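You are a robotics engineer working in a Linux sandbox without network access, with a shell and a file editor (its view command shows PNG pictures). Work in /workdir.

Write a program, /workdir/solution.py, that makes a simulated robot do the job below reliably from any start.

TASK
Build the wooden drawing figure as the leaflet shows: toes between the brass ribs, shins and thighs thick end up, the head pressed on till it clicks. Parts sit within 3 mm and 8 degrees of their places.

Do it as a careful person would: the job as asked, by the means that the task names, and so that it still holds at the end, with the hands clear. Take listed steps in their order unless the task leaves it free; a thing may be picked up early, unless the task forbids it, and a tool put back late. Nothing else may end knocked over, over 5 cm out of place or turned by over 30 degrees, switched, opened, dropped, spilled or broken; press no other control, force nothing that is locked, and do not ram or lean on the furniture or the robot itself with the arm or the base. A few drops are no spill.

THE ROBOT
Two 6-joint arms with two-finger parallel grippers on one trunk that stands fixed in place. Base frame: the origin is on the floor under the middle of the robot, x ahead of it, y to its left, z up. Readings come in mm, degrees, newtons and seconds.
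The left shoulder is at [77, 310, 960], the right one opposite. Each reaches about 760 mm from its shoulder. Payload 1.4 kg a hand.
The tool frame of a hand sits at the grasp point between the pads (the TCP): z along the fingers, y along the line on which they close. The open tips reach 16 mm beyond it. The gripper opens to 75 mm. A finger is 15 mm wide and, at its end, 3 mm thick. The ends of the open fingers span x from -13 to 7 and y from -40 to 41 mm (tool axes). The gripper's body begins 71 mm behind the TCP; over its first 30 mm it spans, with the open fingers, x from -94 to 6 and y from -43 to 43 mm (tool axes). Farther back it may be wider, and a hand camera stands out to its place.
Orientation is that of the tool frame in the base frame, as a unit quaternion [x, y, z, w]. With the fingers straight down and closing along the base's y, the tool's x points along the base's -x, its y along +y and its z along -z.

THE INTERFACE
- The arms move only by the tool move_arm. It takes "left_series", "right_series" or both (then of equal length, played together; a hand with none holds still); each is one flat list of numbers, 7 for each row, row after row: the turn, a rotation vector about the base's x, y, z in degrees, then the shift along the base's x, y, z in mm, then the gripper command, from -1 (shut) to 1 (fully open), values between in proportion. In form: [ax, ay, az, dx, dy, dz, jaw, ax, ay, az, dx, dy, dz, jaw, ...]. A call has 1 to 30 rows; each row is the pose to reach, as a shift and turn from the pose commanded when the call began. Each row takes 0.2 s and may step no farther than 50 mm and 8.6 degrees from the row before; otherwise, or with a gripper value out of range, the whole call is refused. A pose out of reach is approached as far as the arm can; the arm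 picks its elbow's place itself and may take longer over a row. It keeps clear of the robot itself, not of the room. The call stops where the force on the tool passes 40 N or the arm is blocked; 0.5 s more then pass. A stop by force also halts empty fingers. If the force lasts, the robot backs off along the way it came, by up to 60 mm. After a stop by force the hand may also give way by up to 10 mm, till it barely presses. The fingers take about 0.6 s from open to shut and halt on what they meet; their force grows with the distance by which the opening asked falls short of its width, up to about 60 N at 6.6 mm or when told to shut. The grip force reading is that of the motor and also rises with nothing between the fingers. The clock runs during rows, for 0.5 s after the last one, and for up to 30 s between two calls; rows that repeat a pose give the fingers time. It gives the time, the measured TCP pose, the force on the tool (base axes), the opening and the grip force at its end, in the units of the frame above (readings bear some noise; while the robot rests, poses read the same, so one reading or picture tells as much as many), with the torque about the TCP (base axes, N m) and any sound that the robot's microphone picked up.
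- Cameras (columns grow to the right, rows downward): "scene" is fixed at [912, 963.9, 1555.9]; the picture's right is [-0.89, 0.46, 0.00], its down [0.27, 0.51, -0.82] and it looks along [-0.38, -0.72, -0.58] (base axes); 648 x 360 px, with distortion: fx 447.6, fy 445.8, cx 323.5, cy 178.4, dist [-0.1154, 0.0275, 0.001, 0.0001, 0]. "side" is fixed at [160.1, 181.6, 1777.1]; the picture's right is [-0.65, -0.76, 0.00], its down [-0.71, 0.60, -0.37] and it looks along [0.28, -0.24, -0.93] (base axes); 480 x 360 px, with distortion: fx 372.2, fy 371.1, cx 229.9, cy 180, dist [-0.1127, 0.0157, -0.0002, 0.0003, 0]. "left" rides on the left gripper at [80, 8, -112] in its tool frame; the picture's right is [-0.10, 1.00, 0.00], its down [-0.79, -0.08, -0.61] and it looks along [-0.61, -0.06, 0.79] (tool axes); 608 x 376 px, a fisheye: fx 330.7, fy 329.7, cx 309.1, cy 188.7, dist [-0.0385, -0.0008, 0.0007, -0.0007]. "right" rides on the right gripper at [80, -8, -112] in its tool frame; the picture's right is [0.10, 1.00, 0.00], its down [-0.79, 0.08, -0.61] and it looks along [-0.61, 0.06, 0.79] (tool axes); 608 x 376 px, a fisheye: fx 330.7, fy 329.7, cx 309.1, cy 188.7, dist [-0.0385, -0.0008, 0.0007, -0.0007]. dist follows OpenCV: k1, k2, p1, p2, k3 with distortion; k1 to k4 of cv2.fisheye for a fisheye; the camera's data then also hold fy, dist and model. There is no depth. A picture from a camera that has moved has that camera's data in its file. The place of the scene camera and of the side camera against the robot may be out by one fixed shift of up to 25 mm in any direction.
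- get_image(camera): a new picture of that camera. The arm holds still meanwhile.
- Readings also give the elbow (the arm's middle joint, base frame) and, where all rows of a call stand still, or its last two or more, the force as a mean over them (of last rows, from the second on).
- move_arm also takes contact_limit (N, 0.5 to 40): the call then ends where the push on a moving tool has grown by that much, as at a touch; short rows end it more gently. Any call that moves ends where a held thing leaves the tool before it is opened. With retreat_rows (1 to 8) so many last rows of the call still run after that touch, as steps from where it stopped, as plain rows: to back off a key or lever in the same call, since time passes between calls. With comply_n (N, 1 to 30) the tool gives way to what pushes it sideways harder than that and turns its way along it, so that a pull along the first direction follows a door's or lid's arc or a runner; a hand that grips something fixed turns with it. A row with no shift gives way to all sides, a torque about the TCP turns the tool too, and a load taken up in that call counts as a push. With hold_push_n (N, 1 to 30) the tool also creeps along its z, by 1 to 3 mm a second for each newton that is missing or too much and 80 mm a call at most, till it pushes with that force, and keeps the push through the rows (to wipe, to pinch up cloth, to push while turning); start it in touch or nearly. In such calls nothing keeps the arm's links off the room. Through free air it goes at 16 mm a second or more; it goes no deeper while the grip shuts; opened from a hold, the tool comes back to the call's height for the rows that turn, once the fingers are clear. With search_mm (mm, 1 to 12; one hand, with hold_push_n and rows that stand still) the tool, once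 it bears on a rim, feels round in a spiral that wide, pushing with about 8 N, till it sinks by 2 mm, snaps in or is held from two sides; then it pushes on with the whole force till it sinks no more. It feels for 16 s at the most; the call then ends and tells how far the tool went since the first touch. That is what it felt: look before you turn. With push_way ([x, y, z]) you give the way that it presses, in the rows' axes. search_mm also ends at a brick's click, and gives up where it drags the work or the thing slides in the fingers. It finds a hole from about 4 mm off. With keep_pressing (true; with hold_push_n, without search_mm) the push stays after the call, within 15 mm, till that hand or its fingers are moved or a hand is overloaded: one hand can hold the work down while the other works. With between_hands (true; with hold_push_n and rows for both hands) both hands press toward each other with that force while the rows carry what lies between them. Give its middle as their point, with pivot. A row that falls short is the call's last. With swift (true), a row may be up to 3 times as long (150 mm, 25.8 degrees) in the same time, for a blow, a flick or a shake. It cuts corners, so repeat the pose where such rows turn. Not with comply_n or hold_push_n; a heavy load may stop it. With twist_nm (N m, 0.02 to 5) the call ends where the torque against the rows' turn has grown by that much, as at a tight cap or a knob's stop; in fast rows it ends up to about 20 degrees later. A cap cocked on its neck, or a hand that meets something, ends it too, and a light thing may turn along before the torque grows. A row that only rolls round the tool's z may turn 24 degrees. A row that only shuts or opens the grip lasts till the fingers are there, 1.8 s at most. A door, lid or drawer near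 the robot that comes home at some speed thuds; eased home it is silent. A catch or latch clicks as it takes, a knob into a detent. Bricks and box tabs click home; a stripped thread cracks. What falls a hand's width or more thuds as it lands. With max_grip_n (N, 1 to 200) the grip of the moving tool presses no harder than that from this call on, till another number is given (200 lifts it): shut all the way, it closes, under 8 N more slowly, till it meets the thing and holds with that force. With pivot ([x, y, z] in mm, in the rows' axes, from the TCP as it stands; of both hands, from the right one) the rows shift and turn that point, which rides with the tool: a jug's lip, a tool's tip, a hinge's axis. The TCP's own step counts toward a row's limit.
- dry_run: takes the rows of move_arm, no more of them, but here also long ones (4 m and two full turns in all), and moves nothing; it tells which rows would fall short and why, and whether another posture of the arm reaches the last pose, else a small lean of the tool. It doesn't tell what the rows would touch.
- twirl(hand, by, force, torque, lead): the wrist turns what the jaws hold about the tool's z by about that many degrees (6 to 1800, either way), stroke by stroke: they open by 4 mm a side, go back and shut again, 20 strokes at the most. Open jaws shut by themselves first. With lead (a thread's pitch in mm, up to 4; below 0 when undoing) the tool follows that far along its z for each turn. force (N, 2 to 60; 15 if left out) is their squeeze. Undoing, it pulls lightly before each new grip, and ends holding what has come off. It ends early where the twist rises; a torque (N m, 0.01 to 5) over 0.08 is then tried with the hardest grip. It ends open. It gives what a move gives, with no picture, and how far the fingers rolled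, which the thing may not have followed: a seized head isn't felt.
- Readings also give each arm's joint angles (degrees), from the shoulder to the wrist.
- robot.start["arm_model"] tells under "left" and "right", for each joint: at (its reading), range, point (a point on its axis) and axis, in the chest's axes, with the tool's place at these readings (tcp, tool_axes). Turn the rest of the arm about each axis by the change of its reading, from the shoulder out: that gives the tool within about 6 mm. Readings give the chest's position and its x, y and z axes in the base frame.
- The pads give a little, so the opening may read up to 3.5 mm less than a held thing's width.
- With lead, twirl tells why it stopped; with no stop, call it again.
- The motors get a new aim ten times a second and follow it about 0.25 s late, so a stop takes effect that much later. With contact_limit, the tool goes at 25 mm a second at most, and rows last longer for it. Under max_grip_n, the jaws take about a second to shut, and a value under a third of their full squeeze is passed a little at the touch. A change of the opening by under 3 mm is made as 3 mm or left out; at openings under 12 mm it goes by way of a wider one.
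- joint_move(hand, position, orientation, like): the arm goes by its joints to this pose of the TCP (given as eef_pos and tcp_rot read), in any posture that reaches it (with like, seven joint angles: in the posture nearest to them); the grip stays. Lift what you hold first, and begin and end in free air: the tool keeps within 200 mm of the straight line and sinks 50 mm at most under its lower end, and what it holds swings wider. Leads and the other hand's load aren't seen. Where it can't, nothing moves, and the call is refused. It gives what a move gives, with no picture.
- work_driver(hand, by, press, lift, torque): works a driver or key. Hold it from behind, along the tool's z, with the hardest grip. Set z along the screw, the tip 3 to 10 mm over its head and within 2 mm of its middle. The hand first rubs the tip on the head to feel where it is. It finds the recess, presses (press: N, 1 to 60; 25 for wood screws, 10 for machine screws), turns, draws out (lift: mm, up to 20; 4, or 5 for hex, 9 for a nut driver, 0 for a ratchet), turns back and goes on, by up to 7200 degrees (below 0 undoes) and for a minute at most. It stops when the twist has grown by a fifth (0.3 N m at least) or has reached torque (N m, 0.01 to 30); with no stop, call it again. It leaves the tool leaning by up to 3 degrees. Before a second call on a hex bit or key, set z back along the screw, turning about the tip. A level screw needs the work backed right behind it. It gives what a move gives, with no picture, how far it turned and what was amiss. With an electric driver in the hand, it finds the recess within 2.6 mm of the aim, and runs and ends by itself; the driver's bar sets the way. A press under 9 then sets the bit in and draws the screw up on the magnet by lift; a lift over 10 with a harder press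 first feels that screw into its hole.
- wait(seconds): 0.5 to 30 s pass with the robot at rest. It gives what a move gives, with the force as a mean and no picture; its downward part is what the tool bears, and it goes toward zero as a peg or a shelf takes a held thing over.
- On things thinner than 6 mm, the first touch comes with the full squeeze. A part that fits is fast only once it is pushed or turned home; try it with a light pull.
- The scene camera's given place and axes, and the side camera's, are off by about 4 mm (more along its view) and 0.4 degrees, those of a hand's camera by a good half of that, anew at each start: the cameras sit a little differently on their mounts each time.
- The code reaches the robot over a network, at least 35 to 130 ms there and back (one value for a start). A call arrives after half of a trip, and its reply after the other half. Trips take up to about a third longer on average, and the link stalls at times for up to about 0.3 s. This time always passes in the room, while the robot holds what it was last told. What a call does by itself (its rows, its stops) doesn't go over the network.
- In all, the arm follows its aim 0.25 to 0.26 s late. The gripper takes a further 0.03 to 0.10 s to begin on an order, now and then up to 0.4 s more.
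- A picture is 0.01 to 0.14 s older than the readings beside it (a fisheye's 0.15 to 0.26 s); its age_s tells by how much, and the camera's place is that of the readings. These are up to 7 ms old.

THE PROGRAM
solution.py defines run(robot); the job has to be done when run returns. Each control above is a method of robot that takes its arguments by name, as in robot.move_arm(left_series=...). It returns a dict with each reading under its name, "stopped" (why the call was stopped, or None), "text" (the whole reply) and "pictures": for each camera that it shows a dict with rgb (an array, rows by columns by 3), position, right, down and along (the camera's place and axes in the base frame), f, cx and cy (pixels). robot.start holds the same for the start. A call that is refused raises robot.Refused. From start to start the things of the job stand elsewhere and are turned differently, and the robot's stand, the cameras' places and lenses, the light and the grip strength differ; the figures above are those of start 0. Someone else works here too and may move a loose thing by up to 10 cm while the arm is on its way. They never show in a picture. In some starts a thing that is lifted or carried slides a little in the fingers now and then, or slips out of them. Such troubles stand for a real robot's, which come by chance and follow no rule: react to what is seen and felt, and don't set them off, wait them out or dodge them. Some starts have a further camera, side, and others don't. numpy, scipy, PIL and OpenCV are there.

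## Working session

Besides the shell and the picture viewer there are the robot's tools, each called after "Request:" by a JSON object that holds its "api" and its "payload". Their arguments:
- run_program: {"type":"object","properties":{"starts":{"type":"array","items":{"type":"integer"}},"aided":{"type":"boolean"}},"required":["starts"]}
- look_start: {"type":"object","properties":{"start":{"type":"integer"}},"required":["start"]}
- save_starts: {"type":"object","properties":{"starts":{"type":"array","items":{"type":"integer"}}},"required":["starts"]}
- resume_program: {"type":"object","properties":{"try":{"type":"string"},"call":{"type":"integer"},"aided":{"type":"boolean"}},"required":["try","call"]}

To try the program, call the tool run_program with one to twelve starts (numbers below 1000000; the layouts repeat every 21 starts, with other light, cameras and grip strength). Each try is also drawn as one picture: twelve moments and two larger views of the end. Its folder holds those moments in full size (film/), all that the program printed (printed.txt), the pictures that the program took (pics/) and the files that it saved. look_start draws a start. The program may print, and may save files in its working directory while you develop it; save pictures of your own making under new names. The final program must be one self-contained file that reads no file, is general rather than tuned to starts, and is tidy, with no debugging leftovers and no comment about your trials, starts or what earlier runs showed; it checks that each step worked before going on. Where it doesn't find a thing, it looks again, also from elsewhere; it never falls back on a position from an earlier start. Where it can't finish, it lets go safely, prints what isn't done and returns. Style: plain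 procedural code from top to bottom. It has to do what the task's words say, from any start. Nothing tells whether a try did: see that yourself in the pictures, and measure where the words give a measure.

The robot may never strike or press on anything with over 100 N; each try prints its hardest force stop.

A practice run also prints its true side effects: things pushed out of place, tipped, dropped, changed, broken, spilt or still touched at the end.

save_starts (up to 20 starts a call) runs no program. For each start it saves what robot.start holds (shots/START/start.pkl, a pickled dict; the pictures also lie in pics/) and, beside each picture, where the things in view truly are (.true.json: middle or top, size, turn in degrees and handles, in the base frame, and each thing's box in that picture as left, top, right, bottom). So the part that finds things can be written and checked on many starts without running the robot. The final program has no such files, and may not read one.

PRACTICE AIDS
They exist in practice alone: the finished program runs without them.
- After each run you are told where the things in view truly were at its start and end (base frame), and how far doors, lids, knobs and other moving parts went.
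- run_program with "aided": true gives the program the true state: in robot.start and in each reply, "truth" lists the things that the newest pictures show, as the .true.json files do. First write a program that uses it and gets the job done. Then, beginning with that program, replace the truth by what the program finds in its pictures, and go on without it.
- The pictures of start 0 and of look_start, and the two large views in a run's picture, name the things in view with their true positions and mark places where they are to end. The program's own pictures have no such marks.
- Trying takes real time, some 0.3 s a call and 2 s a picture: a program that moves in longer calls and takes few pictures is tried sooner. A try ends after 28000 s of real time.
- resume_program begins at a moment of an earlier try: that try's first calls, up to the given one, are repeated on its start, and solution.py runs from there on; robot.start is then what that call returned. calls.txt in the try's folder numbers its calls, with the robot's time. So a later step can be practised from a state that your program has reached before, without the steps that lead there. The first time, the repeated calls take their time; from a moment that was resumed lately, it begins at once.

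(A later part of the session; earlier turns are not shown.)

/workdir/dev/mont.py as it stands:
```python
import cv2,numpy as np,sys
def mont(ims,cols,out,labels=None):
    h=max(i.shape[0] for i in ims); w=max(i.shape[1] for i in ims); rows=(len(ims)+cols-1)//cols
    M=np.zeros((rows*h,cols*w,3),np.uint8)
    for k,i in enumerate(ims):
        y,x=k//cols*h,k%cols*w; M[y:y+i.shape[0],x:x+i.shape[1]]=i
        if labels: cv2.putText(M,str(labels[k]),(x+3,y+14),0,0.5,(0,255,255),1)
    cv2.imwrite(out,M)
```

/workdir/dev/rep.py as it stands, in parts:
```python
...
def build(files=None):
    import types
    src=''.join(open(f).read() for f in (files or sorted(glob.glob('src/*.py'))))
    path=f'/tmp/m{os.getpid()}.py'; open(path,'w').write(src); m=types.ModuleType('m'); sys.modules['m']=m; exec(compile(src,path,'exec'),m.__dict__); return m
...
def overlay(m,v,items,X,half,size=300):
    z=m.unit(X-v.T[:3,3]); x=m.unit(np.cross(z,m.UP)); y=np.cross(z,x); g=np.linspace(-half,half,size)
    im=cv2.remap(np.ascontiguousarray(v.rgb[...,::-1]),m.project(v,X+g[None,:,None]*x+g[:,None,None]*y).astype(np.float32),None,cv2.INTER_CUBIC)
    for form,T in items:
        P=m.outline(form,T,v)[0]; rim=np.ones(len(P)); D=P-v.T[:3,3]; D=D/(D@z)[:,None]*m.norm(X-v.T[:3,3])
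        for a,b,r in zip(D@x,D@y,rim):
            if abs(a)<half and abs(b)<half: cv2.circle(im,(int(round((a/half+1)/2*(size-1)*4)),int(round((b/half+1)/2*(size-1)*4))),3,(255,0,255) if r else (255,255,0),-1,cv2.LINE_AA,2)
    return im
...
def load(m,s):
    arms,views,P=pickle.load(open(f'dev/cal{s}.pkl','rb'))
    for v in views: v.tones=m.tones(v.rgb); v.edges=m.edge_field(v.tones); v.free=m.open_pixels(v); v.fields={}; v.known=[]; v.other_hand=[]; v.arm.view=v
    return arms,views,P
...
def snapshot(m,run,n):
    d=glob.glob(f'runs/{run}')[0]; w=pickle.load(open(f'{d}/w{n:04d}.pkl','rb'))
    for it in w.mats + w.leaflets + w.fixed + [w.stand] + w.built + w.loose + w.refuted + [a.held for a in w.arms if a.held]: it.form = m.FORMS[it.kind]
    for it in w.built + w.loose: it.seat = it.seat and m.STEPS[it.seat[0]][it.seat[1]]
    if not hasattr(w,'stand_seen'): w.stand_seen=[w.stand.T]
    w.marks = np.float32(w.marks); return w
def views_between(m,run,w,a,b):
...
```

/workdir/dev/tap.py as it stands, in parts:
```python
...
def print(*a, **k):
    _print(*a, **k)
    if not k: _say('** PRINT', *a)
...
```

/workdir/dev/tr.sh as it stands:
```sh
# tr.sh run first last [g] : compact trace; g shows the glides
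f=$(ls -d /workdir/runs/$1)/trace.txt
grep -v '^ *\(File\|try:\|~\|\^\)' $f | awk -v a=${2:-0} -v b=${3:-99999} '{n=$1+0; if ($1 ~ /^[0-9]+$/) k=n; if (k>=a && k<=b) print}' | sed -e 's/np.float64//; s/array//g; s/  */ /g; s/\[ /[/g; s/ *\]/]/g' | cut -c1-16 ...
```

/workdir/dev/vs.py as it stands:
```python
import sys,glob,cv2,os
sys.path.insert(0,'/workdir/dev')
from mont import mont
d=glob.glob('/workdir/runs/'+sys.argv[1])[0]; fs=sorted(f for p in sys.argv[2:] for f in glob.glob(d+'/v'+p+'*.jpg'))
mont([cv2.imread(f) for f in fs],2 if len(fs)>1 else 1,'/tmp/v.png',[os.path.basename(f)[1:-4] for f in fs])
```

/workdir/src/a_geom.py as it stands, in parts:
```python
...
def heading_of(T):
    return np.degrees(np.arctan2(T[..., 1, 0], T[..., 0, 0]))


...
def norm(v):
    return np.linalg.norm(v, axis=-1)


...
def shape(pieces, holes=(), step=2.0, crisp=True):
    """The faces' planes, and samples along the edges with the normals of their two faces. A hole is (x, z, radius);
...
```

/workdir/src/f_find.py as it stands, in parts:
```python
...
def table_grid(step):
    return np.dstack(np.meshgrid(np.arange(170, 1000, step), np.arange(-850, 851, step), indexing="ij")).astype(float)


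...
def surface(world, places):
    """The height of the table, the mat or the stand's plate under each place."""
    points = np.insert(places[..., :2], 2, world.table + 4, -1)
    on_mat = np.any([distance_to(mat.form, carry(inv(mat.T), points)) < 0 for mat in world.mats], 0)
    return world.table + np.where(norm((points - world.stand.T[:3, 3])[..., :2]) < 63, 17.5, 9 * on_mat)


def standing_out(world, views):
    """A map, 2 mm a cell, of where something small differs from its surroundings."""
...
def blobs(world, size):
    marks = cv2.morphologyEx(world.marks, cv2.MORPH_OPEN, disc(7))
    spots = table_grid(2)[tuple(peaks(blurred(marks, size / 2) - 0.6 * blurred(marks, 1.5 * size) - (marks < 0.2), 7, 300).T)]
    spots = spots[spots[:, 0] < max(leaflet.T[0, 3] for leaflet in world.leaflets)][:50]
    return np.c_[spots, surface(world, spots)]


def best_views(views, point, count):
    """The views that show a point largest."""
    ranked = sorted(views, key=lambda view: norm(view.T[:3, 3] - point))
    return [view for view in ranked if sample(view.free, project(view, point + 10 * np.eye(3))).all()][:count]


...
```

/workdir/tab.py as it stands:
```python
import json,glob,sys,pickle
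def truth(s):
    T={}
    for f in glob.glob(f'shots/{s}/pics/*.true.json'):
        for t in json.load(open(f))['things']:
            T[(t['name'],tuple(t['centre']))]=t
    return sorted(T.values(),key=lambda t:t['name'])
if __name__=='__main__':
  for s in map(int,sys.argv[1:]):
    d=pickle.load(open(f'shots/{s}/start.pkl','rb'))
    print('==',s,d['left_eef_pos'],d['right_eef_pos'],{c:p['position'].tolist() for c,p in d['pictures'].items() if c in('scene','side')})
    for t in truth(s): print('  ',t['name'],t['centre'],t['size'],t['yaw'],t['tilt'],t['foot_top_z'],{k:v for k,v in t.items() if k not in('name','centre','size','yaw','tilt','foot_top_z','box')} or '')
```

```bash
cd /workdir; cat /tmp/bg.log; ls /tmp/hc_*; python3 dev/hd.py base sl sl_d5 sl_d5_pa sl_d3_pa_pf; sh dev/tr.sh 038_start11 | grep -v "find_stand\|== " | cut -c1-150 | head -70; grep STOCK runs/038_start11/trace.txt | grep -o "('foot[^)]*)" | tr '\n' ' '
```

```text
bash: line 319: setsid: command not found
/tmp/hc_a3.pkl
/tmp/hc_a3f.pkl
/tmp/hc_base.pkl
/tmp/hc_test.pkl
 89 STOCK 28 [485.3 -21.9 722.] 13 [('arm', 501, -261, 0), ('arm', 502, -329, 0), ('ball', 297, 315, 10), ('ball', 392, 380, 10), ('ball', 268, 257, 8
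 96 examine foot conf 0.63 [273.7 -2.9 723.] tilt 0.7 hd 71.9 [66, 59] 
 96 take foot right pitch -18>-18 w 18 stop 16 cost 2.7 seat [468.6 -36. 758.4]
 101 reach_for foot conf 0.71 [273.6 -3.1 722.5] tilt 0.0 hd 72.1 [71] 
 110 width 16.2
 110 thread foot right pitch -18 stop 16
 121 fit_figure stand conf 0.65 [484.6 -22.4 723.] tilt 0.1 hd 14.3 [67, 64, 61] 
 121 fit_hold foot conf 0.64 [465. -30.1 913.] tilt 0.5 hd 13.0 [65, 58, 51] [83. 84.]
 121 in hand [-0.2 -0. -0.3] [-0.4 0.4 0.6] off [-1.8 -4.2 15.3] [0.4 0.3 -0.9]
 138 fit_figure stand conf 0.63 [485.2 -22. 722.6] tilt 0.1 hd 13.0 [66, 64, 56] 
 138 fit_hold foot conf 0.52 [465.7 -27.3 885.6] tilt 5.2 hd 14.8 [51, 49, 49] [76. 77.]
 138 in hand [-0.8 -0.6 0.5] [4.9 -1.7 0.6] off [-2. -1.4 -12.] [-2.8 4.3 1.3]
 152 fit_figure stand conf 0.63 [485.5 -23.2 722.3] tilt 0.2 hd 13.3 [63, 63] 
 152 find_seated foot conf 0.48 [467.5 -26.7 738.7] tilt 6.7 hd 13.7 [59, 37] 
 160 fit_figure stand conf 0.62 [485.5 -22.9 722.4] tilt 0.2 hd 13.1 [63, 62, 56, 66] 
 160 find_seated foot conf 0.60 [468.7 -26.3 740.6] tilt 1.8 hd 12.6 [65, 53] 
 160 seated foot h 0.7 twist -0.8 base -0.3 crooked 0.57 facing 13.4
 160 SEAT foot
 167 examine foot conf 0.25 [659.8 404.4 733.9] tilt 101.7 hd 137.2 [22, 31] 
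 167 ** PRINT Setback: the foot isn't where it was
 258 STOCK 28 [485.5 -22.9 722.4] 13 [('arm', 500, -329, 0), ('arm', 500, -261, 0), ('ball', 297, 315, 9), ('ball', 392, 381, 9), ('ball', 517, 97, 9)
 264 examine foot conf 0.32 [660.1 420.1 735.4] tilt 98.1 hd 87.2 [44, 18] 
 264 ** PRINT Setback: the foot isn't where it was
 355 STOCK 28 [485.5 -22.9 722.4] 13 [('arm', 501, -329, 0), ('arm', 500, -261, 0), ('ball', 516, 97, 11), ('ball', 392, 380, 10), ('ball', 267, 256, 
 361 examine foot conf 0.23 [663. 420.9 729.7] tilt 97.8 hd 171.1 [23, 21] 
 361 ** PRINT Setback: the foot isn't where it was
 452 STOCK 28 [485.5 -22.9 722.4] 13 [('arm', 500, -261, 0), ('arm', 502, -329, 0), ('ball', 391, 380, 9), ('ball', 267, 256, 9), ('ball', 297, 314, 9
 458 examine foot conf 0.22 [217.9 261.9 726.3] tilt 90.8 hd -144.4 [25, 20] 
 458 ** PRINT Setback: the foot isn't where it was
 550 STOCK 28 [485.5 -22.9 722.4] 13 [('arm', 501, -330, 0), ('arm', 500, -261, 0), ('ball', 392, 380, 10), ('ball', 268, 257, 9), ('ball', 517, 97, 8
 556 examine foot conf 0.22 [509.9 -667.3 730.] tilt 24.0 hd 115.7 [30, 13] 
 556 ** PRINT Setback: the foot isn't where it was
 647 STOCK 28 [485.5 -22.9 722.4] 13 [('arm', 500, -262, 0), ('arm', 501, -330, 0), ('ball', 516, 97, 9), ('ball', 391, 381, 9), ('ball', 296, 315, 8)
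 647 ** PRINT Setback: no foot is to be seen
 737 STOCK 28 [485.5 -22.9 722.4] 13 [('arm', 501, -329, 0), ('arm', 500, -261, 0), ('ball', 391, 381, 11), ('ball', 297, 315, 10), ('ball', 267, 257,
 743 examine foot conf 0.22 [365. 109.2 724.1] tilt 12.5 hd 8.5 [25, 19] 
 743 ** PRINT Setback: the foot isn't where it was
 835 STOCK 28 [485.5 -22.9 722.4] 13 [('arm', 501, -261, 0), ('arm', 501, -329, 0), ('ball', 296, 315, 8), ('ball', 516, 96, 7), ('ball', 392, 381, 7)
 841 examine foot conf 0.25 [337.8 -651.4 730.4] tilt 73.4 hd 100.5 [20, 29] 
 841 ** PRINT Setback: the foot isn't where it was
 932 STOCK 28 [485.5 -22.9 722.4] 13 [('arm', 502, -329, 0), ('arm', 500, -261, 0), ('ball', 517, 97, 9), ('ball', 267, 256, 9), ('ball', 297, 315, 9)
 938 examine foot conf 0.18 [299.9 846.1 739.7] tilt 28.0 hd 176.1 [12, 24] 
 938 ** PRINT Setback: the foot isn't where it was
 939 ** PRINT Not done: foot, shin, shin, ball, ball, thigh, thigh, ball, ball, pelvis, waist, chest, arm, arm, head not in place.
 939 mem 496
 939 real 1026 cpu 250 {'photograph': 10, 'search': 119, 'fit': 7, 'agreement': 1, 'take_stock': 197, 'first_look': 41, 'route': 18, 'look': 17, 'plan
('foot', 286, -6, 33) ('foot', 649, 413, 6) ('foot', 653, 410, 3) ('foot', 657, 410, 1) ('foot', 230, 251, 1) ('foot', 514, -664, 3) ('foot', 368, 99, 1) ('foot', 353, -659, 1) ('foot', 298, 856, 0) Traceback (most recent call last):
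  File "/workdir/dev/hd.py", line 5, in <module>
    Rs=[load(n) for n in sys.argv[1:] if n[0]!='-']; fs=[f for f in Rs[0] if all(f in R for R in Rs)]
        ~~~~^^^
  File "/workdir/dev/hd.py", line 3, in load
    def load(n): return pickle.load(open(f'/tmp/hc_{n}.pkl','rb'))
                                    ~~~~^^^^^^^^^^^^^^^^^^^^^^^^^
FileNotFoundError: [Errno 2] No such file or directory: '/tmp/hc_sl.pkl'
```

```bash
cd /workdir; grep -n -E "PRINT|!!|recover" runs/038_start19/trace.txt | cut -c1-200; sh dev/tr.sh 038_start19 950 1180 g
```

```text
28: 133    !! None heard: thud
168: 380    !! None right hand out of reach, approached as far as the arm can: row 9 (row 9: the arm would meet the robot's body; short by 5.0 mm and 1.0 degrees)
169: 380 ** PRINT Setback: the right arm was stopped
170: 380 == recover
336: 670 ** PRINT Setback: the hand met something beside the ball
337: 670 == recover
383: 762 ** PRINT Setback: the left arm finds no free way
384: 762 == recover
468: 909 ** PRINT Setback: the chest isn't seen in the hand
469: 909 == recover
474: 923 ** PRINT Setback: the chest isn't seen in the hand
475: 923 == recover
478: 927 ** PRINT Setback: no grip gets a chest to its place
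479: 927 == recover
480: 998    !! stopped in row 10 (left hand): the held thing left the tool; the commanded pose is now the measured one heard: thud, thud / stopped in row 10 (left hand): the held thing left the tool; 
481: 998 ** PRINT Setback: the right arm was stopped
482: 998 == recover
487:1091 ** PRINT Setback: no chest is to be seen
488:1091 == recover
493:1181 ** PRINT Setback: no chest is to be seen
494:1181 == recover
499:1262 ** PRINT Setback: no chest is to be seen
500:1262 == recover
505:1346 ** PRINT Setback: no chest is to be seen
506:1346 == recover
511:1433 ** PRINT Setback: no chest is to be seen
512:1433 ** PRINT Not done: chest, arm, arm, head not in place.
514:1433 real 1704 cpu 216 {'photograph': 12, 'search': 49, 'fit': 15, 'agreement': 2, 'take_stock': 79, 'first_look': 40, 'route': 49, 'look': 52, 'plan_move': 19, 'glide': 2, 'take': 6, 'fit_hold': 
 998 !! stopped in row 10 (left hand): the held thing left the tool; the commanded pose is now the measured one heard: thud, thud / stopped in row 10 (left hand): th
 998 ** PRINT Setback: the right arm was stopped
 998 == recover
1091 find_stand stand conf 0.51 [475.7 73. 720.8] tilt 0.6 hd 156.8 [49, 53, 42, 51, 51, 50, 39, 52, 57, 49, 49, 0, 47, 49] 
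1091 find_stand stand conf 0.29 [477.8 68.9 718.9] tilt 0.3 hd -22.5 [36, 22, 21, 17, 50, 38, 28, 11, 25, 35, 38, 0, 27, 34] 
1091 STOCK 28 [475.7 73. 720.8] 157 [('arm', 589, -237, 0), ('arm', 590, -169, 0), ('head', 387, 254, 14)]
1091 == advance chest 1
1091 ** PRINT Setback: no chest is to be seen
1091 == recover
```

```bash
cd /workdir; sh dev/tr.sh 038_start19 880 999 g; sh dev/tr.sh 038_start19 1091 1433 | grep -E "find_stand|STOCK" | cut -c1-90; python3 dev/vs.py 038_start19 089 090 091 092; cat src/f_find.py
```

```text
 888 fit_figure pelvis conf 0.49 [474.9 71.4 876.3] tilt 0.2 hd -17.6 [46, 51] 
 888 find_seated waist conf 0.65 [474.9 70.6 903.6] tilt 2.5 hd -12.5 [61, 65] 
 888 seated waist h -0.2 twist 9.7 base 4.6 crooked 0.00 facing -22.2
 888 SEAT waist
 888 == advance chest 1
 888 take chest left pitch 54>54 w 32.4 stop 0 cost 0.5 seat [470.3 73. 952.6]
 892 reach_for chest conf 0.54 [399.6 -237.4 721.6] tilt 0.0 hd -50.5 [54] 
     | 766 [1.1 -1.3 1.9] | 762 [0.1 -0.8 1.1] | 758 [-0.8 0.6 -1.4] | 753 [-0.9 1.3 -2.2] | 793 [-2.7 4.2 -10.3]
 898 width 31.2
 898 thread chest left pitch 54 stop 0
 909 fit_figure pelvis conf 0.40 [474.9 73.7 876.2] tilt 0.7 hd -17.6 [27, 45, 42] 
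 909 fit_hold chest conf 0.17 [458.1 73.2 989.9] tilt 38.9 hd -21.7 [24, 10, 14] [-75. -36.]
 909 ** PRINT Setback: the chest isn't seen in the hand
 909 == recover
 912 == advance chest 1
 912 thread chest left pitch 93 stop 0
 923 fit_figure pelvis conf 0.60 [476.1 67.9 875.1] tilt 1.3 hd -15.6 [46, 60, 67] 
 923 fit_hold chest conf 0.19 [455.5 88. 985.6] tilt 49.1 hd -30.3 [24, 17, 15] [-111. -53.]
 923 ** PRINT Setback: the chest isn't seen in the hand
 923 == recover
     | 1028 [-2.5 1.5 -7.7]
 927 == advance chest 1
 927 ** PRINT Setback: no grip gets a chest to its place
 927 == recover
 998 !! stopped in row 10 (left hand): the held thing left the tool; the commanded pose is now the measured one heard: thud, thud / stopped in row 10 (left hand): th
 998 ** PRINT Setback: the right arm was stopped
 998 == recover
1091 find_stand stand conf 0.51 [475.7 73. 720.8] tilt 0.6 hd 156.8 [49, 53, 42, 51, 51, 5
1091 find_stand stand conf 0.29 [477.8 68.9 718.9] tilt 0.3 hd -22.5 [36, 22, 21, 17, 50, 
1091 STOCK 28 [475.7 73. 720.8] 157 [('arm', 589, -237, 0), ('arm', 590, -169, 0), ('head'
1181 find_stand stand conf 0.52 [475.4 73.1 720.8] tilt 0.4 hd -22.4 [48, 52, 52, 49, 56, 
1181 find_stand stand conf 0.51 [475.7 73. 720.8] tilt 0.6 hd 156.8 [49, 52, 54, 53, 49, 5
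1181 STOCK 28 [475.7 73. 720.8] 157 [('arm', 590, -169, 0), ('arm', 590, -237, 0), ('head'
1262 find_stand stand conf 0.50 [475.5 72.4 721.] tilt 0.5 hd 156.1 [53, 51, 23, 47, 52, 5
1262 find_stand stand conf 0.50 [475.7 73. 720.8] tilt 0.6 hd 156.8 [54, 51, 35, 45, 51, 5
1262 STOCK 25 [475.7 73. 720.8] 157 [('arm', 590, -169, 0), ('arm', 590, -237, 0), ('head'
1346 find_stand stand conf 0.51 [475.7 73.5 720.4] tilt 0.4 hd -22.2 [51, 52, 50, 51, 50, 
1346 find_stand stand conf 0.51 [475.7 73. 720.8] tilt 0.6 hd 156.8 [51, 53, 52, 49, 48, 3
1346 STOCK 26 [475.7 73. 720.8] 157 [('arm', 590, -169, 0), ('arm', 590, -237, 0), ('head'
1433 find_stand stand conf 0.51 [475.7 73.2 720.6] tilt 0.5 hd -22.6 [48, 51, 51, 54, 54, 
1433 find_stand stand conf 0.51 [475.7 73. 720.8] tilt 0.6 hd 156.8 [48, 53, 50, 44, 49, 6
1433 STOCK 27 [475.7 73. 720.8] 157 [('arm', 590, -168, 0), ('arm', 590, -236, 0), ('head'


# ---------------------------------------------------------------- finding everything on the table

def table_grid(step):
    return np.dstack(np.meshgrid(np.arange(170, 1000, step), np.arange(-850, 851, step), indexing="ij")).astype(float)


def mosaic(views, step, height, picture):
    """A map of the table: the mean over the views of picture(view, the cells' pixels), near views counting more."""
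    grid, total, weights = table_grid(step), 0, 0.1
    points = np.dstack([grid, np.broadcast_to(height, grid.shape[:2])])
    for view in views:
        local = np.float32(carry(inv(view.T), points))
        pixels = through_lens(view, local)
        weight = (cv2.erode(sample(view.free, pixels), np.ones((3, 3))) * (300 / norm(local)) ** 2)[..., None]
        total, weights = total + weight * np.atleast_3d(picture(view, pixels)), weights + weight
    return np.float32(total / weights)


def flat_edges(views, step, height):
    return mosaic(views, step, height, lambda view, pixels: edge_field(sample(view.tones, pixels)))


def peaks(heights, apart, count):
    """Row and column of a map's highest peaks."""
    found = np.argwhere(heights == ndimage.maximum_filter(heights, apart))
    return found[np.argsort(-heights[tuple(found.T)])[:count]]


def footprints(kind, edges, height, yaws):
    """Poses on the table in which a big thing's lowest edges best fit the table's map of edges (4 mm a cell)."""
    form, scores = FORMS[kind], []
    low = (form.points[:, 2] == 0) & (np.abs(form.points[:, :2] / form.corners[:, :2].max(0)) > 0.7).any(1)
    reach = int(form.radius / 4) + 3
    for T in spin("z", yaws):
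        kernel, along = np.zeros((2 * reach + 1,) * 2, complex), carry(T, form.along[low]) @ (1, 1j, 0)
        np.add.at(kernel, tuple(np.round(carry(T, form.points[low])[:, :2].T / 4).astype(int) + reach), np.conj(along) ** 2 / np.abs(along))
        scores.append(blurred(cv2.filter2D(edges[..., 0], -1, kernel.real) + cv2.filter2D(edges[..., 1], -1, kernel.imag), 1))
    best = tuple(peaks(np.max(scores, 0), 7, 100).T)
    return pose(np.c_[table_grid(4)[best], np.full(len(best[0]), height)]) @ spin("z", yaws[np.argmax(scores, 0)[best]])


def find_pair(kind, poses, views):
    """The two things of a kind, from poses near which they may stand."""
    views, found = without(views, []), []
    for _ in range(2):
        item = thing(kind, search(kind, poses, views, 5, (0.4, 0.4, 1.5), keep=2))
        fit([[item]], views, doubt=(10, 10, 10, 1.5, 1.5, 5), drift=3, spreads=(5, 3, 2, 1.5, 1))
        poses = poses[norm(poses[:, :2, 3] - item.T[:2, 3]) > 1.3 * item.form.radius]
        found.append(item)
    return found


def level(arms, views):
    """Finds the mats and moves each shoulder so that its camera sees them level and in the same places. Gives the mats."""
    height = max(np.arange(660, 830, 5), key=lambda z: (flat_edges(views, 10, z) ** 2).sum())
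    mats = find_pair("mat", footprints("mat", flat_edges(views, 4, height), height - 8, np.arange(0, 180, 3))[:15], views)
    around = pose(lattice(np.arange(-40, 41, 8), np.arange(-32, 33, 8), np.arange(-16, 17, 8)))
    for first in (True, False):
        mats = [thing("mat", pose((*mat.T[:2, 3], mats[0].T[2, 3])) @ spin("z", heading_of(mat.T))) for mat in mats]
        for arm in arms:
            own = [view for view in views if view.arm is arm]
            seen = [thing("mat", search("mat", around @ mat.T, without(own, []), 3, (0.4, 0.4, 1)) if first else mat.T) for mat in mats]
            fit([[mat] for mat in seen] if first else [seen], own, doubt=(10, 10, 10, 1, 1, 1), spreads=(4, 3, 2, 1.5, 1, 1))
            here, there = [np.vstack([carry(mat.T, mat.form.corners) for mat in pair]) for pair in (seen, mats)]
            turn = Rotation.align_vectors(there - there.mean(0), here - here.mean(0))[0].as_rotvec(degrees=True)
            change = turned_about(here.mean(0), turn, there.mean(0) - here.mean(0))
            arm.base = change @ arm.base
            for view in own:
                view.T, view.hand = change @ view.T, change @ view.hand
        fit([[mat] for mat in mats], views, doubt=(10, 10, 0.1, 0.01, 0.01, 1), spreads=(6, 4, 3, 2, 1.5, 1, 1))
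    return mats


def find_leaflets(world, views):
    poses = footprints("leaflet", flat_edges(views, 4, world.table), world.table, np.arange(-45, 46, 3))
    poses = poses[poses[:, 0, 3] > min(mat.T[0, 3] for mat in world.mats) + 100]
    return find_pair("leaflet", np.vstack([poses, poses @ spin("z", 180)]), views)


def find_stand(world, views):
    """Finds the stand; what is on it goes along. It counts as moved only where it clearly fits better."""
    views, poses = without(views, []), footprints("stand", flat_edges(views, 4, world.table + 12), world.table, np.zeros(1))[:6]
    poses = (poses[:, None] @ spin("z", np.arange(0, 180, 6))).reshape(-1, 4, 4)
    stand, group = thing("stand", search("stand", poses, views, 3, (0.3, 0.3, 4))), [world.stand] + [item for item in world.built + world.loose if item.seat]
    fit([[stand]], views, doubt=(5, 5, 5, 0.5, 0.5, 5), drift=0.7)
    changes = stand.T @ spin("z", np.arange(0, 360, 3 if world.built else 180)) @ inv(world.stand.T)
    scores = evidence("ribs", changes @ world.stand.T, views, 0.8) + sum(evidence(item.kind, changes @ item.T, views, 0.8) for item in group[1:])
    moved = [thing(item.kind, changes[scores.argmax()] @ item.T) for item in group]
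    fit([moved], views, doubt=(3, 3, 3, 0.5, 0.5, 3), drift=0.7)
    if agreement(moved, views, []) > 1.15 * agreement(group, views, []):
        for item, found in zip(group, moved):
            item.T = found.T
        world.stand_seen = [world.stand.T]


def surface(world, places):
    """The height of the table, the mat or the stand's plate under each place."""
    points = np.insert(places[..., :2], 2, world.table + 4, -1)
    on_mat = np.any([distance_to(mat.form, carry(inv(mat.T), points)) < 0 for mat in world.mats], 0)
    return world.table + np.where(norm((points - world.stand.T[:3, 3])[..., :2]) < 63, 17.5, 9 * on_mat)


def standing_out(world, views):
    """A map, 2 mm a cell, of where something small differs from its surroundings."""
    def contrast(view, pixels):
        return sample(np.clip(norm(view.tones - tones(cv2.medianBlur(view.rgb, 51))) / 0.25 - 0.2, 0, 1), pixels)

    grid = table_grid(2)
    marks, out = mosaic(views, 2, surface(world, grid) + 6, contrast)[..., 0], norm(grid - world.stand.T[:2, 3])
    for leaflet in world.leaflets:
        marks[distance_to(leaflet.form, (grid - leaflet.T[:2, 3]) @ leaflet.T[:2, :3] * (1, 1, 0) + UP) < 3] = 0
    return marks * ((out > 68) | (out < 58) & (world.setbacks > 0))


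def disc(cells):
    return cv2.getStructuringElement(cv2.MORPH_ELLIPSE, (cells, cells))


def blobs(world, size):
    marks = cv2.morphologyEx(world.marks, cv2.MORPH_OPEN, disc(7))
    spots = table_grid(2)[tuple(peaks(blurred(marks, size / 2) - 0.6 * blurred(marks, 1.5 * size) - (marks < 0.2), 7, 300).T)]
    spots = spots[spots[:, 0] < max(leaflet.T[0, 3] for leaflet in world.leaflets)][:50]
    return np.c_[spots, surface(world, spots)]


def best_views(views, point, count):
    """The views that show a point largest."""
    ranked = sorted(views, key=lambda view: norm(view.T[:3, 3] - point))
    return [view for view in ranked if sample(view.free, project(view, point + 10 * np.eye(3))).all()][:count]


def on_floor(form, turns):
    """Poses of a shape, turned in these ways, with its lowest point at the height 0 and its middle above the origin."""
    return pose(np.c_[-carry(turns, form.middle)[:, :2], -carry(turns, form.corners)[..., 2].min(1)]) @ turns


@cache
def lying(kind):
    yaws = np.arange(0, 360, 6 if kind == "arm" else 18)
    return on_floor(FORMS[kind], np.vstack([spin("z", yaws if any(tilt) or kind not in ROUND else [0]) @ pose(turn=tilt) for tilt in RESTS[kind]]))


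def overlap(a, b):
    """How deep two things seem to be in each other."""
    return -min(distance_to(p.form, carry(inv(p.T) @ q.T, np.vstack([q.form.cloud, q.form.middle]))).min() for p, q in ((a, b), (b, a)))


def lowest(item):
    return carry(item.T, item.form.corners)[:, 2].min()


def resting(world, kind, place, steps):
    """Poses in which a part may rest at these steps from a place, grouped by how it is turned."""
    levels = np.unique(surface(world, place[:2] + lattice((-12, 12), (-12, 12))))
    places = lattice(place[0] + steps, place[1] + steps, levels)
    return pose(places) @ lying(kind)[:, None]


def find_parts(world, views, kinds, known):
    """Tries each kind of part at each blob and where such a part was before, and keeps the best fits that don't overlap."""
    views, candidates, found = without(views, world.mats + known), [], []
    for kind in sorted(set(kinds)):
        size, reach, step = (10, 15, 5) if kind == "arm" else (10, 12, 6) if kind in BASES else (10, 5, 5) if kind == "foot" else (5, 3, 3)
        steps = np.arange(-reach, reach + 1, step)
        before = [item for item in world.loose if item.kind == kind] + (world.fixed if kind in RACKS else [])
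        spots = [(item.T[:3, 3], item.T @ spin("z", [[0], [180]])) for item in before] + [(spot, resting(world, kind, spot, steps)) for spot in blobs(world, size)]
        spots = [(poses, near, 3 + sum(view.f[0] / norm(view.T[:3, 3] - spot) for view in near)) for spot, poses in spots if len(near := best_views(views, spot, 8)) > 3]
        rough = [evidence(kind, poses.reshape(-1, 4, 4), near[:5], 2).max() / scale for poses, near, scale in spots]
        for k in np.argsort(rough)[::-1][:6 + 5 * kinds.count(kind)]:
            poses, near, scale = spots[k]
            item = thing(kind, search(kind, poses, near, 2, 2 if kind in RACKS else 9, keep=6))
            if world.table - 5 < lowest(item) < max(surface(world, middle(item)), world.table + 9) + 5:
                doubts = sum(other.kind == kind and norm(middle(other) - middle(item)) < 12 for other in world.refuted)
                candidates.append((evidence(kind, item.T[None], near, 0.8)[0] / scale * 0.5 ** doubts, item))
    for score, item in sorted(candidates, key=lambda entry: -entry[0]):
        item.score = score
        if score > 0 and all(overlap(item, other) < 2.5 for other in found + known):
            found.append(item)
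    return found


def take_stock(world, views):
    """Finds the stand, the rack and the parts that are still on the table."""
    find_stand(world, views[len(views) // 2:])
    world.marks, stuck = standing_out(world, views), [item for item in world.loose if item.seat]
    placed, known = [item.kind for item in world.built + stuck + in_hands(world)], world.leaflets + [world.stand] + world.built + stuck
    kinds = [kind for kind in set(KIT) for _ in range(KIT.count(kind) - placed.count(kind))]
    found = find_parts(world, views, [kind for kind in kinds if kind != "arm"] + list(RACKS[:kinds.count("arm") + 1]), known)
    racks = [item for item in found if item.kind in RACKS][:1]
    world.fixed = [thing("holder", rack.T) for rack in racks] or world.fixed
    arms = [thing("arm", rack.T @ T) for rack in racks for T in ON_RACK[:RACKS.index(rack.kind)]]
    found = arms + found + find_parts(world, views, ["arm"] * (kinds.count("arm") - len(arms)), known + world.fixed + arms)
    world.loose = stuck + [item for kind in sorted(set(kinds)) for item in [item for item in found if item.kind == kind][:kinds.count(kind)]]
```

View /tmp/v.png

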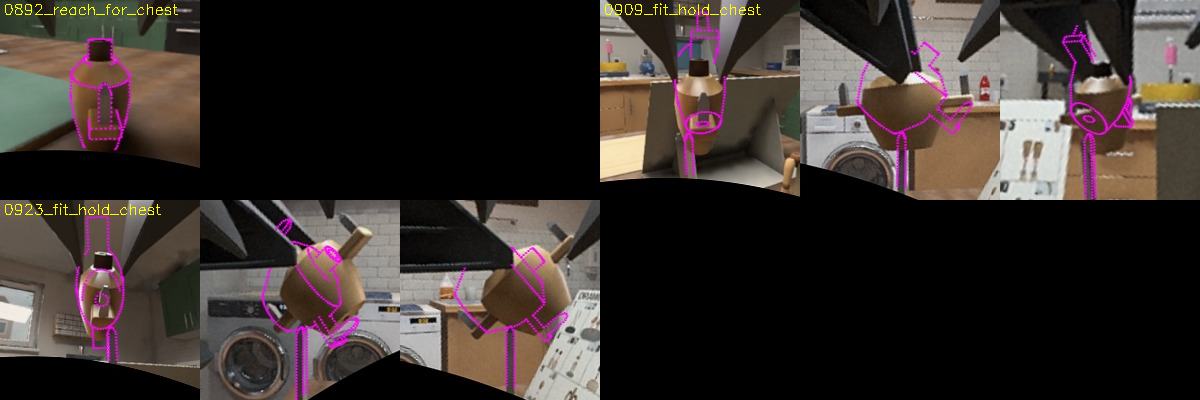

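```bash
cd /workdir; python3 - <<'E'
import pickle,numpy as np
np.set_printoptions(precision=0,suppress=True,linewidth=200)
L=pickle.load(open('runs/038_start19/log.pkl','rb')); prev=None
for i in range(893,1000):
    n,k,r=L[i]
    if isinstance(r,str) or 'left_width' not in r or n=='dry_run': continue
    row=(round(r['left_width']),np.round(np.array(r['left_eef_pos'])/5))
    if prev is None or row[0]!=prev[0] or (row[1]!=prev[1]).any() or i>995: print(i,n,r['clock'],np.array(r['left_eef_pos']),r['left_width'],r['left_finger_force'],np.array(r['left_force']),'R',np.array(r['right_eef_pos']))
    prev=row
print(L[997][2]['text'][:400])
E
python3 dev/vs.py 038_start11 0743 0167; cp /tmp/v.png /tmp/v1.png
cat > /tmp/f11.py <<'E'
import sys; sys.path.insert(0,'/workdir/dev')
from rep import *
m=build(); w=snapshot(m,'038_start11',159); V=views_between(m,'038_start11',w,168,257)
X=np.array([384,98,737.]); N=m.best_views(V,X,8)
mont([overlay(m,v,[],X,45,220) for v in N],4,'/tmp/v.png')
print(w.table,[(x.T[:3,3],m.heading_of(x.T)) for x in w.mats]); print(m.surface(w,X))
w.marks=m.standing_out(w,V); B=m.blobs(w,10); print(B[m.norm(B-X)<40], np.flatnonzero(m.norm(B-X)<40))
g=m.table_grid(2); i,j=np.unravel_index(m.norm(g-X[:2]).argmin(),g.shape[:2]); print((w.marks[i-14:i+15:2,j-14:j+15:2]*10).astype(int))
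E
ls runs/038_start11/w*; python3 /tmp/f11.py
```

```text
893 move_arm 2008.2 [ 400. -238.  770.] 44.0 0.0 [ 0. -0.  2.] R [ 231. -508.  999.]
894 move_arm 2009.7 [ 399. -236.  764.] 44.0 0.1 [-0.  1.  1.] R [ 231. -508.  999.]
895 move_arm 2011.3 [ 399. -236.  758.] 44.0 0.0 [-2.  3.  2.] R [ 231. -508.  999.]
896 move_arm 2013.6 [ 399. -236.  758.] 31.2 44.1 [-2.  5.  2.] R [ 231. -508.  999.]
897 move_arm 2016.0 [ 396. -231.  790.] 31.2 43.5 [-0.  1. -4.] R [ 231. -508.  999.]
898 move_arm 2020.9 [ 476.   70. 1027.] 27.6 41.9 [ 3. -3.  1.] R [ 231. -507.  999.]
911 move_arm 2054.4 [ 229.  499. 1002.] 27.6 42.1 [2. 1. 1.] R [ 232. -508.  998.]
912 move_arm 2060.1 [ 473.   78. 1021.] 27.6 41.6 [ 0. -0.  2.] R [ 232. -509.  999.]
922 move_arm 2079.8 [ 472.   79. 1020.] 27.6 41.0 [-1.  1.  2.] R [ 232. -507.  998.]
926 move_arm 2089.0 [ 230.  496. 1000.] 27.6 41.4 [ 1. -0. -2.] R [ 232. -507.  998.]
929 move_arm 2095.2 [356. 460. 956.] 27.6 41.0 [-0.  0.  2.] R [ 231. -507.  998.]
932 move_arm 2099.1 [397. 241. 965.] 27.6 41.2 [-3.  0. -2.] R [ 231. -507.  998.]
935 move_arm 2104.4 [ 466.   35. 1022.] 27.6 41.6 [1. 1. 0.] R [ 231. -507.  998.]
938 move_arm 2109.6 [198. 234. 983.] 27.6 41.3 [3. 0. 1.] R [ 230. -507.  998.]
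941 move_arm 2112.7 [223. 198. 957.] 27.6 41.4 [-0. -1.  2.] R [ 230. -507.  998.]
944 move_arm 2119.8 [393. 286. 967.] 27.6 41.0 [-2.  0. -1.] R [ 230. -506.  998.]
947 move_arm 2125.2 [ 516.  204. 1052.] 27.6 41.1 [-2. -0.  0.] R [ 230. -506.  998.]
950 move_arm 2129.4 [494. 472. 993.] 27.6 41.3 [-12.  -3.  -6.] R [ 230. -506.  998.]
953 move_arm 2132.9 [ 491.  515. 1035.] 27.6 41.6 [5. 2. 2.] R [ 230. -506.  998.]
956 move_arm 2137.8 [236. 527. 967.] 27.6 41.2 [2. 4. 0.] R [ 230. -506.  998.]
959 move_arm 2141.2 [181. 509. 971.] 27.6 41.0 [0. 3. 0.] R [ 230. -506.  998.]
962 move_arm 2145.7 [ 231.  498. 1000.] 27.6 41.3 [1. 2. 1.] R [ 230. -506.  998.]
967 move_arm 2155.9 [ 231.  497. 1000.] 27.6 41.1 [1. 2. 0.] R [ 429. -248.  950.]
991 move_arm 2193.8 [ 231.  497. 1000.] 27.2 41.1 [1. 1. 0.] R [ 523. -186. 1020.]
997 move_arm 2202.8 [ 230.  497. 1000.] 0.0 22.1 [ 1. -0. -0.] R [ 512. -525. 1022.]
998 wait 2203.8 [ 230.  497. 1000.] 0.0 22.3 [ 0. -0.  0.] R [ 512. -525. 1022.]
999 move_arm 2206.2 [ 231.  497. 1000.] 43.6 0.1 [-0. -0.  0.] R [ 512. -525. 1022.]
clock: 2202.8
left_eef_pos: [230.4, 497.2, 1000.3]
left_tcp_rot: [-0.436, 0.897, 0.025, 0.074]
left_force: [0.6, -0.1, -0.4]
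left_mean force: [0.16, 0.31, -0.5]
left_ft_torque: [-0.02, 0.02, 0.02]
left_width: 0.0
left_finger_force: 22.1
left_joint angles: [-50.0, -1.1, 0.0, 100.2, 71.9, 89.1, 1.8]
left_elbow: [69.9, 311.9, 1223.9]
right_eef_pos: [512.4, -525.4, 1022.3]
right_tcp_rot: [-0.633, 0.75
runs/038_start11/w0088.pkl
runs/038_start11/w0144.pkl
runs/038_start11/w0159.pkl
runs/038_start11/w0257.pkl
runs/038_start11/w0354.pkl
runs/038_start11/w0451.pkl
runs/038_start11/w0549.pkl
runs/038_start11/w0646.pkl
runs/038_start11/w0736.pkl
runs/038_start11/w0834.pkl
runs/038_start11/w0931.pkl
721.1949112535934 [(array([ 440.8 , -266.24,  721.19]), np.float64(91.03889799168154)), (array([458.38, 211.19, 721.08]), np.float64(94.30274480912139))]
730.1949112535934
[[372.    96.   730.19]] [4]
[[1 2 3 5 7 7 7 8 8 6 6 6 6 6 6]
 [1 3 7 6 7 9 9 9 9 9 9 9 8 8 7]
 [1 4 7 6 8 9 9 9 9 9 9 8 7 6 5]
 [2 4 7 5 8 9 9 9 9 8 7 6 5 4 4]
 [3 5 7 5 7 8 8 8 7 6 5 4 4 4 3]
 [3 6 7 8 7 7 8 7 7 6 5 5 4 3 3]
 [4 6 8 7 8 8 7 8 8 7 7 5 5 4 2]
 [4 6 8 6 7 7 7 7 7 7 7 7 6 5 2]
 [2 5 8 6 6 7 7 7 7 7 7 7 7 6 3]
 [2 4 5 4 4 5 7 7 7 7 7 7 6 5 2]
 [2 3 4 5 5 5 5 5 6 6 6 6 4 3 1]
 [2 4 4 5 5 4 4 3 3 2 2 2 1 1 0]
 [2 4 4 4 3 4 3 2 1 1 1 0 0 0 0]
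 [2 3 4 4 3 4 2 1 1 1 0 0 0 0 0]
 [2 2 4 4 3 3 2 1 1 1 0 0 0 0 0]]
```

View /tmp/v.png

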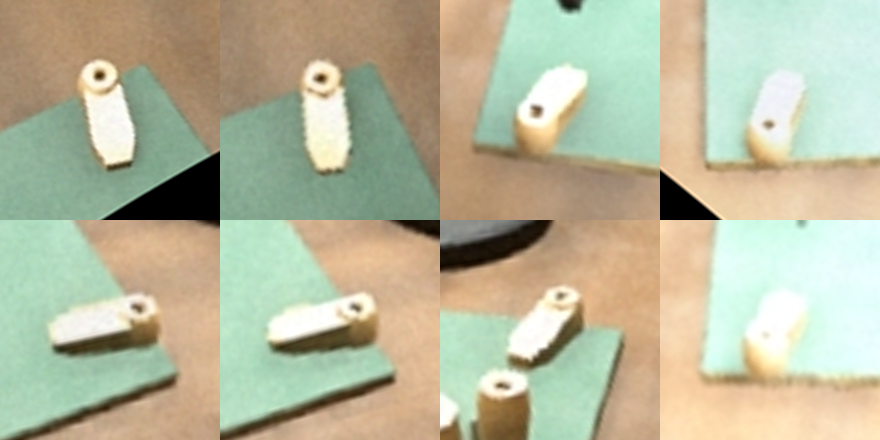

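```bash
cd /workdir; for r in 038_start14 038_start18 038_start19 038_start20; do echo "--- $r"; grep -B3 -A3 -E "no free way|met something|binds|no grip gets a foot" runs/$r/trace.txt | grep -v "^--" | cut -c1-130; done; ls dev; cat src/b_arm.py | sed -n 60,163p
```

```text
--- 038_start14
 765   in hand [-0.1  0.   0.2] [ 0.6 -0.3  0.2] off [  1.2   0.5 -11.2] [ 0.1 -0.5 -0.7]
 766    glide to z 929.0 miss [0.6 0.1 4.9]
 768    glide to z 962.8 miss [-0.  -0.1  0.4]
 768 ** PRINT Setback: the left arm finds no free way
 768 == recover
 770 ** PRINT Setback: the left arm finds no free way
 770 == recover
 781   fit_figure stand conf 0.60 [467.5  16.5 722.5] tilt 0.3 hd -90.0 [56, 60] 
 781   find_seated pelvis conf 0.56 [468.4  17.3 875.8] tilt 0.1 hd -88.9 [53, 57] 
 915    glide to z 852.6 miss [ 0.1  0.  -0.4]
 915   width 12.2
 915  thread arm left pitch 70 stop 0
 915 ** PRINT Setback: the left arm finds no free way
 915 == recover
 919 == advance arm 2
 919  thread arm left pitch 69 stop 0
--- 038_start18
1145    glide to z 825.9 miss [-1.4  0.9 -7.9]
1146    glide to z 828.0 miss [-2.6  1.5 -9.9]
1147    glide to z 814.0 miss [0.4 1.2 0.4]
1147 ** PRINT Setback: the arm binds in this grip
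1147 == recover
1150    glide to z 826.7 miss [ 0.9 -0.  -1.8]
1153 == advance arm 1
1176    glide to z 853.4 miss [-0.4  0.6 -1.4]
1176   width 12.2
1176  thread arm left pitch 72 stop 0
1176 ** PRINT Setback: the left arm finds no free way
1176 == recover
1180 == advance arm 1
1180  thread arm left pitch 72 stop 0
--- 038_start19
 668    glide to z 744.4 miss [-0.2  0.2 -3.7]
 669    glide to z 740.4 miss [-0.3  0.3 -0.2]
 670    glide to z 735.4 miss [ 3.7 -0.7  5.4]
 670 ** PRINT Setback: the hand met something beside the ball
 670 == recover
 672    glide to z 775.4 miss [-0.1  0.3  0.3]
 675 == advance ball 1
 762    glide to z 780.9 miss [ 0.4 -0.2 -0.7]
 762   width 24.4
 762  set_down left [383.1 176.9 749. ]
 762 ** PRINT Setback: the left arm finds no free way
 762 == recover
 766 == advance pelvis 1
 766  set_down left [385.8 252.3 750.6]
--- 038_start20
 154   seated foot h 0.8 twist -0.9 base 1.2 crooked 0.58 facing -84.1
 154   SEAT foot
 154 == advance foot 1
 154 ** PRINT Setback: no grip gets a foot to its place
 154 == recover
 157 == advance foot 1
 157  take foot right pitch 47>42 w 45 stop 0 cost 48.4 REST [ 406.8 -170.8  748.9]
 823   examine head conf 0.63 [510.6 -90.8 744.4] tilt 90.9 hd 33.7 [62, 62] 
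 829   examine pelvis conf 0.58 [ 328.  -316.1  722.9] tilt 0.4 hd -45.6 [58, 57] 
 829  take pelvis right pitch 54>54 w 4.8 stop 0 cost 1.2 seat [494.1  28.5 932.3]
 830 ** PRINT Setback: the right arm finds no free way
 830 == recover
 833 == advance pelvis 1
 833  take pelvis right pitch 54>54 w 4.8 stop 0 cost 1.3 seat [494.1  28.5 932.3]
 834 ** PRINT Setback: the right arm finds no free way
 834 == recover
 836 == advance pelvis 1
 836  take pelvis right pitch 48>48 w 4.8 stop 0 cost 1.5 seat [494.3  28.6 932.8]
acc.py
all.sh
ba.py
ba2.py
ba3.py
base.py
bench.py
c1.py
c2.py
c3.py
c4.py
cal.py
cal0.pkl
cal1.pkl
cal10.pkl
cal11.pkl
cal12.pkl
cal13.pkl
cal15.pkl
cal16.pkl
cal18.pkl
cal19.pkl
cal2.pkl
cal20.pkl
cal3.pkl
cal4.pkl
cal5.pkl
cal6.pkl
cal7.pkl
cal8.pkl
cal9.pkl
cam.py
cam2.py
det0.pkl
det1.pkl
det1.py
det10.pkl
det12.pkl
det13.pkl
det18.pkl
det19.pkl
det2.pkl
det2.py
det20.pkl
det3.pkl
det4.pkl
det5.pkl
det6.pkl
det7.pkl
det8.pkl
det9.pkl
dev
dims.py
dims2.py
dims3.py
dry.pkl
ed.py
expl.py
extract.py
fing.py
fing2.py
fing3.py
fing4.py
free0.pkl
free5.pkl
free9.pkl
g1.py
g2.py
g3.py
geo.py
geo0.pkl
geo12.pkl
geo2.py
geo2b.py
geo3.py
geo8.pkl
geob0.pkl
geob12.pkl
geob8.pkl
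hb.py
hc.py
hd.py
he.py
hf.py
hold1.py
j1.py
j2.py
j3.py
j4.py
kin.py
lm0.pkl
lm13.pkl
lm5.pkl
marks0.pkl
marks1.pkl
marks10.pkl
marks12.pkl
marks13.pkl
marks18.pkl
marks19.pkl
marks2.pkl
marks20.pkl
marks3.pkl
marks4.pkl
marks5.pkl
marks6.pkl
marks7.pkl
marks8.pkl
marks9.pkl
mem.py
mk.sh
mont.py
pick_survey.py
plan1.py
plan2.py
plan3.py
rep.py
runs
sb.py
servo.py
servo2.py
t1.py
t2.py
t3.py
t4.py
t_cap.py
t_dither.py
t_servo.py
t_servo2.py
tap.py
tr.sh
tr0.pkl
tr5.pkl
tr9.pkl
vs.py
x1.py
x2.py
x3.py
x4.py
y1.py
y2.py
y3.py
y4.py
y5.py
y6.py
y7.py
    return arm.offsets + arm.flex * loads(arm, q)


def as_read(arm, q):
    return q - bend(arm, q - bend(arm, q))


def joints_now(arm):
    return arm.read + bend(arm, arm.read) - PLAY * arm.way


def hand_pose(arm):
    return tool(arm, joints_now(arm))


def freedom(arm, q):
    """Degrees left to the nearest joint limit or to a nearly straight elbow; negative out of reach."""
    aim = q - arm.offsets
    room = np.minimum(aim - LIMITS[0], LIMITS[1] - aim).min(-1)
    return np.nan_to_num(np.minimum(room, (aim[..., 2] - 22) / 2), nan=-99)


def take_readings(arm, reply):
    T = pose(reply[arm.name + "_eef_pos"], Rotation.from_quat(reply[arm.name + "_tcp_rot"]).as_rotvec(degrees=True))
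    arm.read, arm.width, arm.reply = joints_for(arm.nominal, T), reply[arm.name + "_width"], reply


def camera_mount(side):
    T = np.eye(4)
    T[:3, :3] = Rotation.from_matrix([[-0.0974 * side, -0.7871, -0.6091], [0.9952, -0.077 * side, -0.0596 * side], [0, -0.612, 0.7908]]).as_matrix()
    T[:3, 3] = 79.6, 7.6 * side, -112
    return T


def new_arm(robot, name):
    side = 1 if name == "left" else -1
    chest = pose(robot.start["chest position"], Rotation.from_matrix(np.transpose(robot.start["chest axes"])).as_rotvec(degrees=True))
    arm = SimpleNamespace(robot=robot, name=name, side=side, base=chest @ pose((*robot.start["arm_model"][name]["point"][0][:2], 0)),
                          offsets=np.zeros(6), flex=FLEX, way=np.zeros(6), surplus=np.zeros(6), friction=np.array([FRICTION, FRICTION]),
                          opening=75.0, held=None, gripped=0.0, way_out=None, astray=False, mount=camera_mount(side))
    arm.nominal = SimpleNamespace(base=arm.base)
    take_readings(arm, robot.start)
    arm.aim = arm.read
    return arm


def in_steps(arm, path, pace, turn=6):
    """The joint path, divided so that no step moves the tool farther than pace or turns it by more than turn."""
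    steps = [path[0]]
    for a, b in zip(path, path[1:]):
        poses = tool(arm, np.linspace(a, b, 9))
        size = np.maximum(norm(np.diff(poses[:, :3, 3], axis=0)) / pace, norm(turn_of(poses[1:] @ inv(poses[:-1]))) / turn).max()
        steps += list(np.linspace(a, b, int(8 * size) + 2)[1:])
    return np.array(steps)


def send(arm, aims, **options):
    """Plays joint aims as rows. Tells whether all were played."""
    aims = in_steps(arm.nominal, [arm.aim, *aims], 46, 8)[1:]
    for first in range(0, len(aims), 30):
        start, poses = tool(arm.nominal, arm.aim), tool(arm.nominal, aims[first:first + 30])
        rows = np.c_[turn_of(poses @ inv(start)), poses[:, :3, 3] - start[:3, 3], np.full(len(poses), arm.opening / 37.5 - 1)]
        take_readings(arm, arm.robot.move_arm(**{arm.name + "_series": rows.ravel().tolist()}, **options))
        if arm.reply["stopped"] or "short by" in arm.reply["text"]:
            arm.aim, arm.astray = arm.read, True
            return False
        arm.aim = aims[first:first + 30][-1]
    return True


def regain_aim(arm):
    """After a stop the commanded pose is only roughly known: commands a known one, if the robot allows that here."""
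    T = tool(arm.nominal, arm.read)
    with suppress(arm.robot.Refused):
        reply = arm.robot.joint_move(hand=arm.name, position=T[:3, 3].tolist(), orientation=Rotation.from_matrix(T[:3, :3]).as_quat().tolist(),
                                     like=arm.reply[arm.name + "_joint angles"])
        arm.aim, arm.astray = arm.read, False
        take_readings(arm, reply)


def trail(arm, way, load):
    return way * (np.where(way > 0, *arm.friction) + DRAG * np.abs(load)) + SAG * load


def follow(arm, path, pace=32, free=True):
    """Moves through true joint angles, leading each joint by its friction; slow moves in free air learn what that is. Tells whether the arm got there."""
    path, aims, before = in_steps(arm, [joints_now(arm), *path], pace), [], arm.read
    resting = np.ptp(path, axis=0) < NEAR_ENOUGH
    for change, wanted, load in zip(np.diff(path, axis=0) * ~resting, as_read(arm, path[1:]), loads(arm, path[1:])):
        way = np.where(np.abs(change) > 0.015, np.sign(change), arm.way)
        arm.way, arm.surplus = way, arm.surplus * (way == arm.way) * np.exp(-np.abs(change) / 6)
        lead = trail(arm, way, load) + arm.surplus
        aims += [wanted + PLAY * way + lead] if aims else [before + 0.7 * lead, wanted + PLAY * way + lead]
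    done = send(arm, np.where(resting, arm.aim, aims + aims[-1:] * 2))
    surplus = np.clip(arm.aim - arm.read - trail(arm, way, load), -0.5, 0.5) * (done and free and pace <= 10)
    lesson = 0.15 * surplus * (way * (arm.read - before) > 0.15)
    arm.friction, arm.surplus = arm.friction + way * lesson * [way > 0, way < 0], surplus - lesson
    return done


def bear_down(arm, rest, point, forces):
    """Pushes straight down at a point with these forces in turn, from the joint aims with which the hand rests there."""
    torques = -np.outer(forces, np.degrees(levers(links(arm, joints_now(arm)), point)[:, 2]) / 1000)
    return send(arm, rest + torques * (GIVE + FLEX))
```

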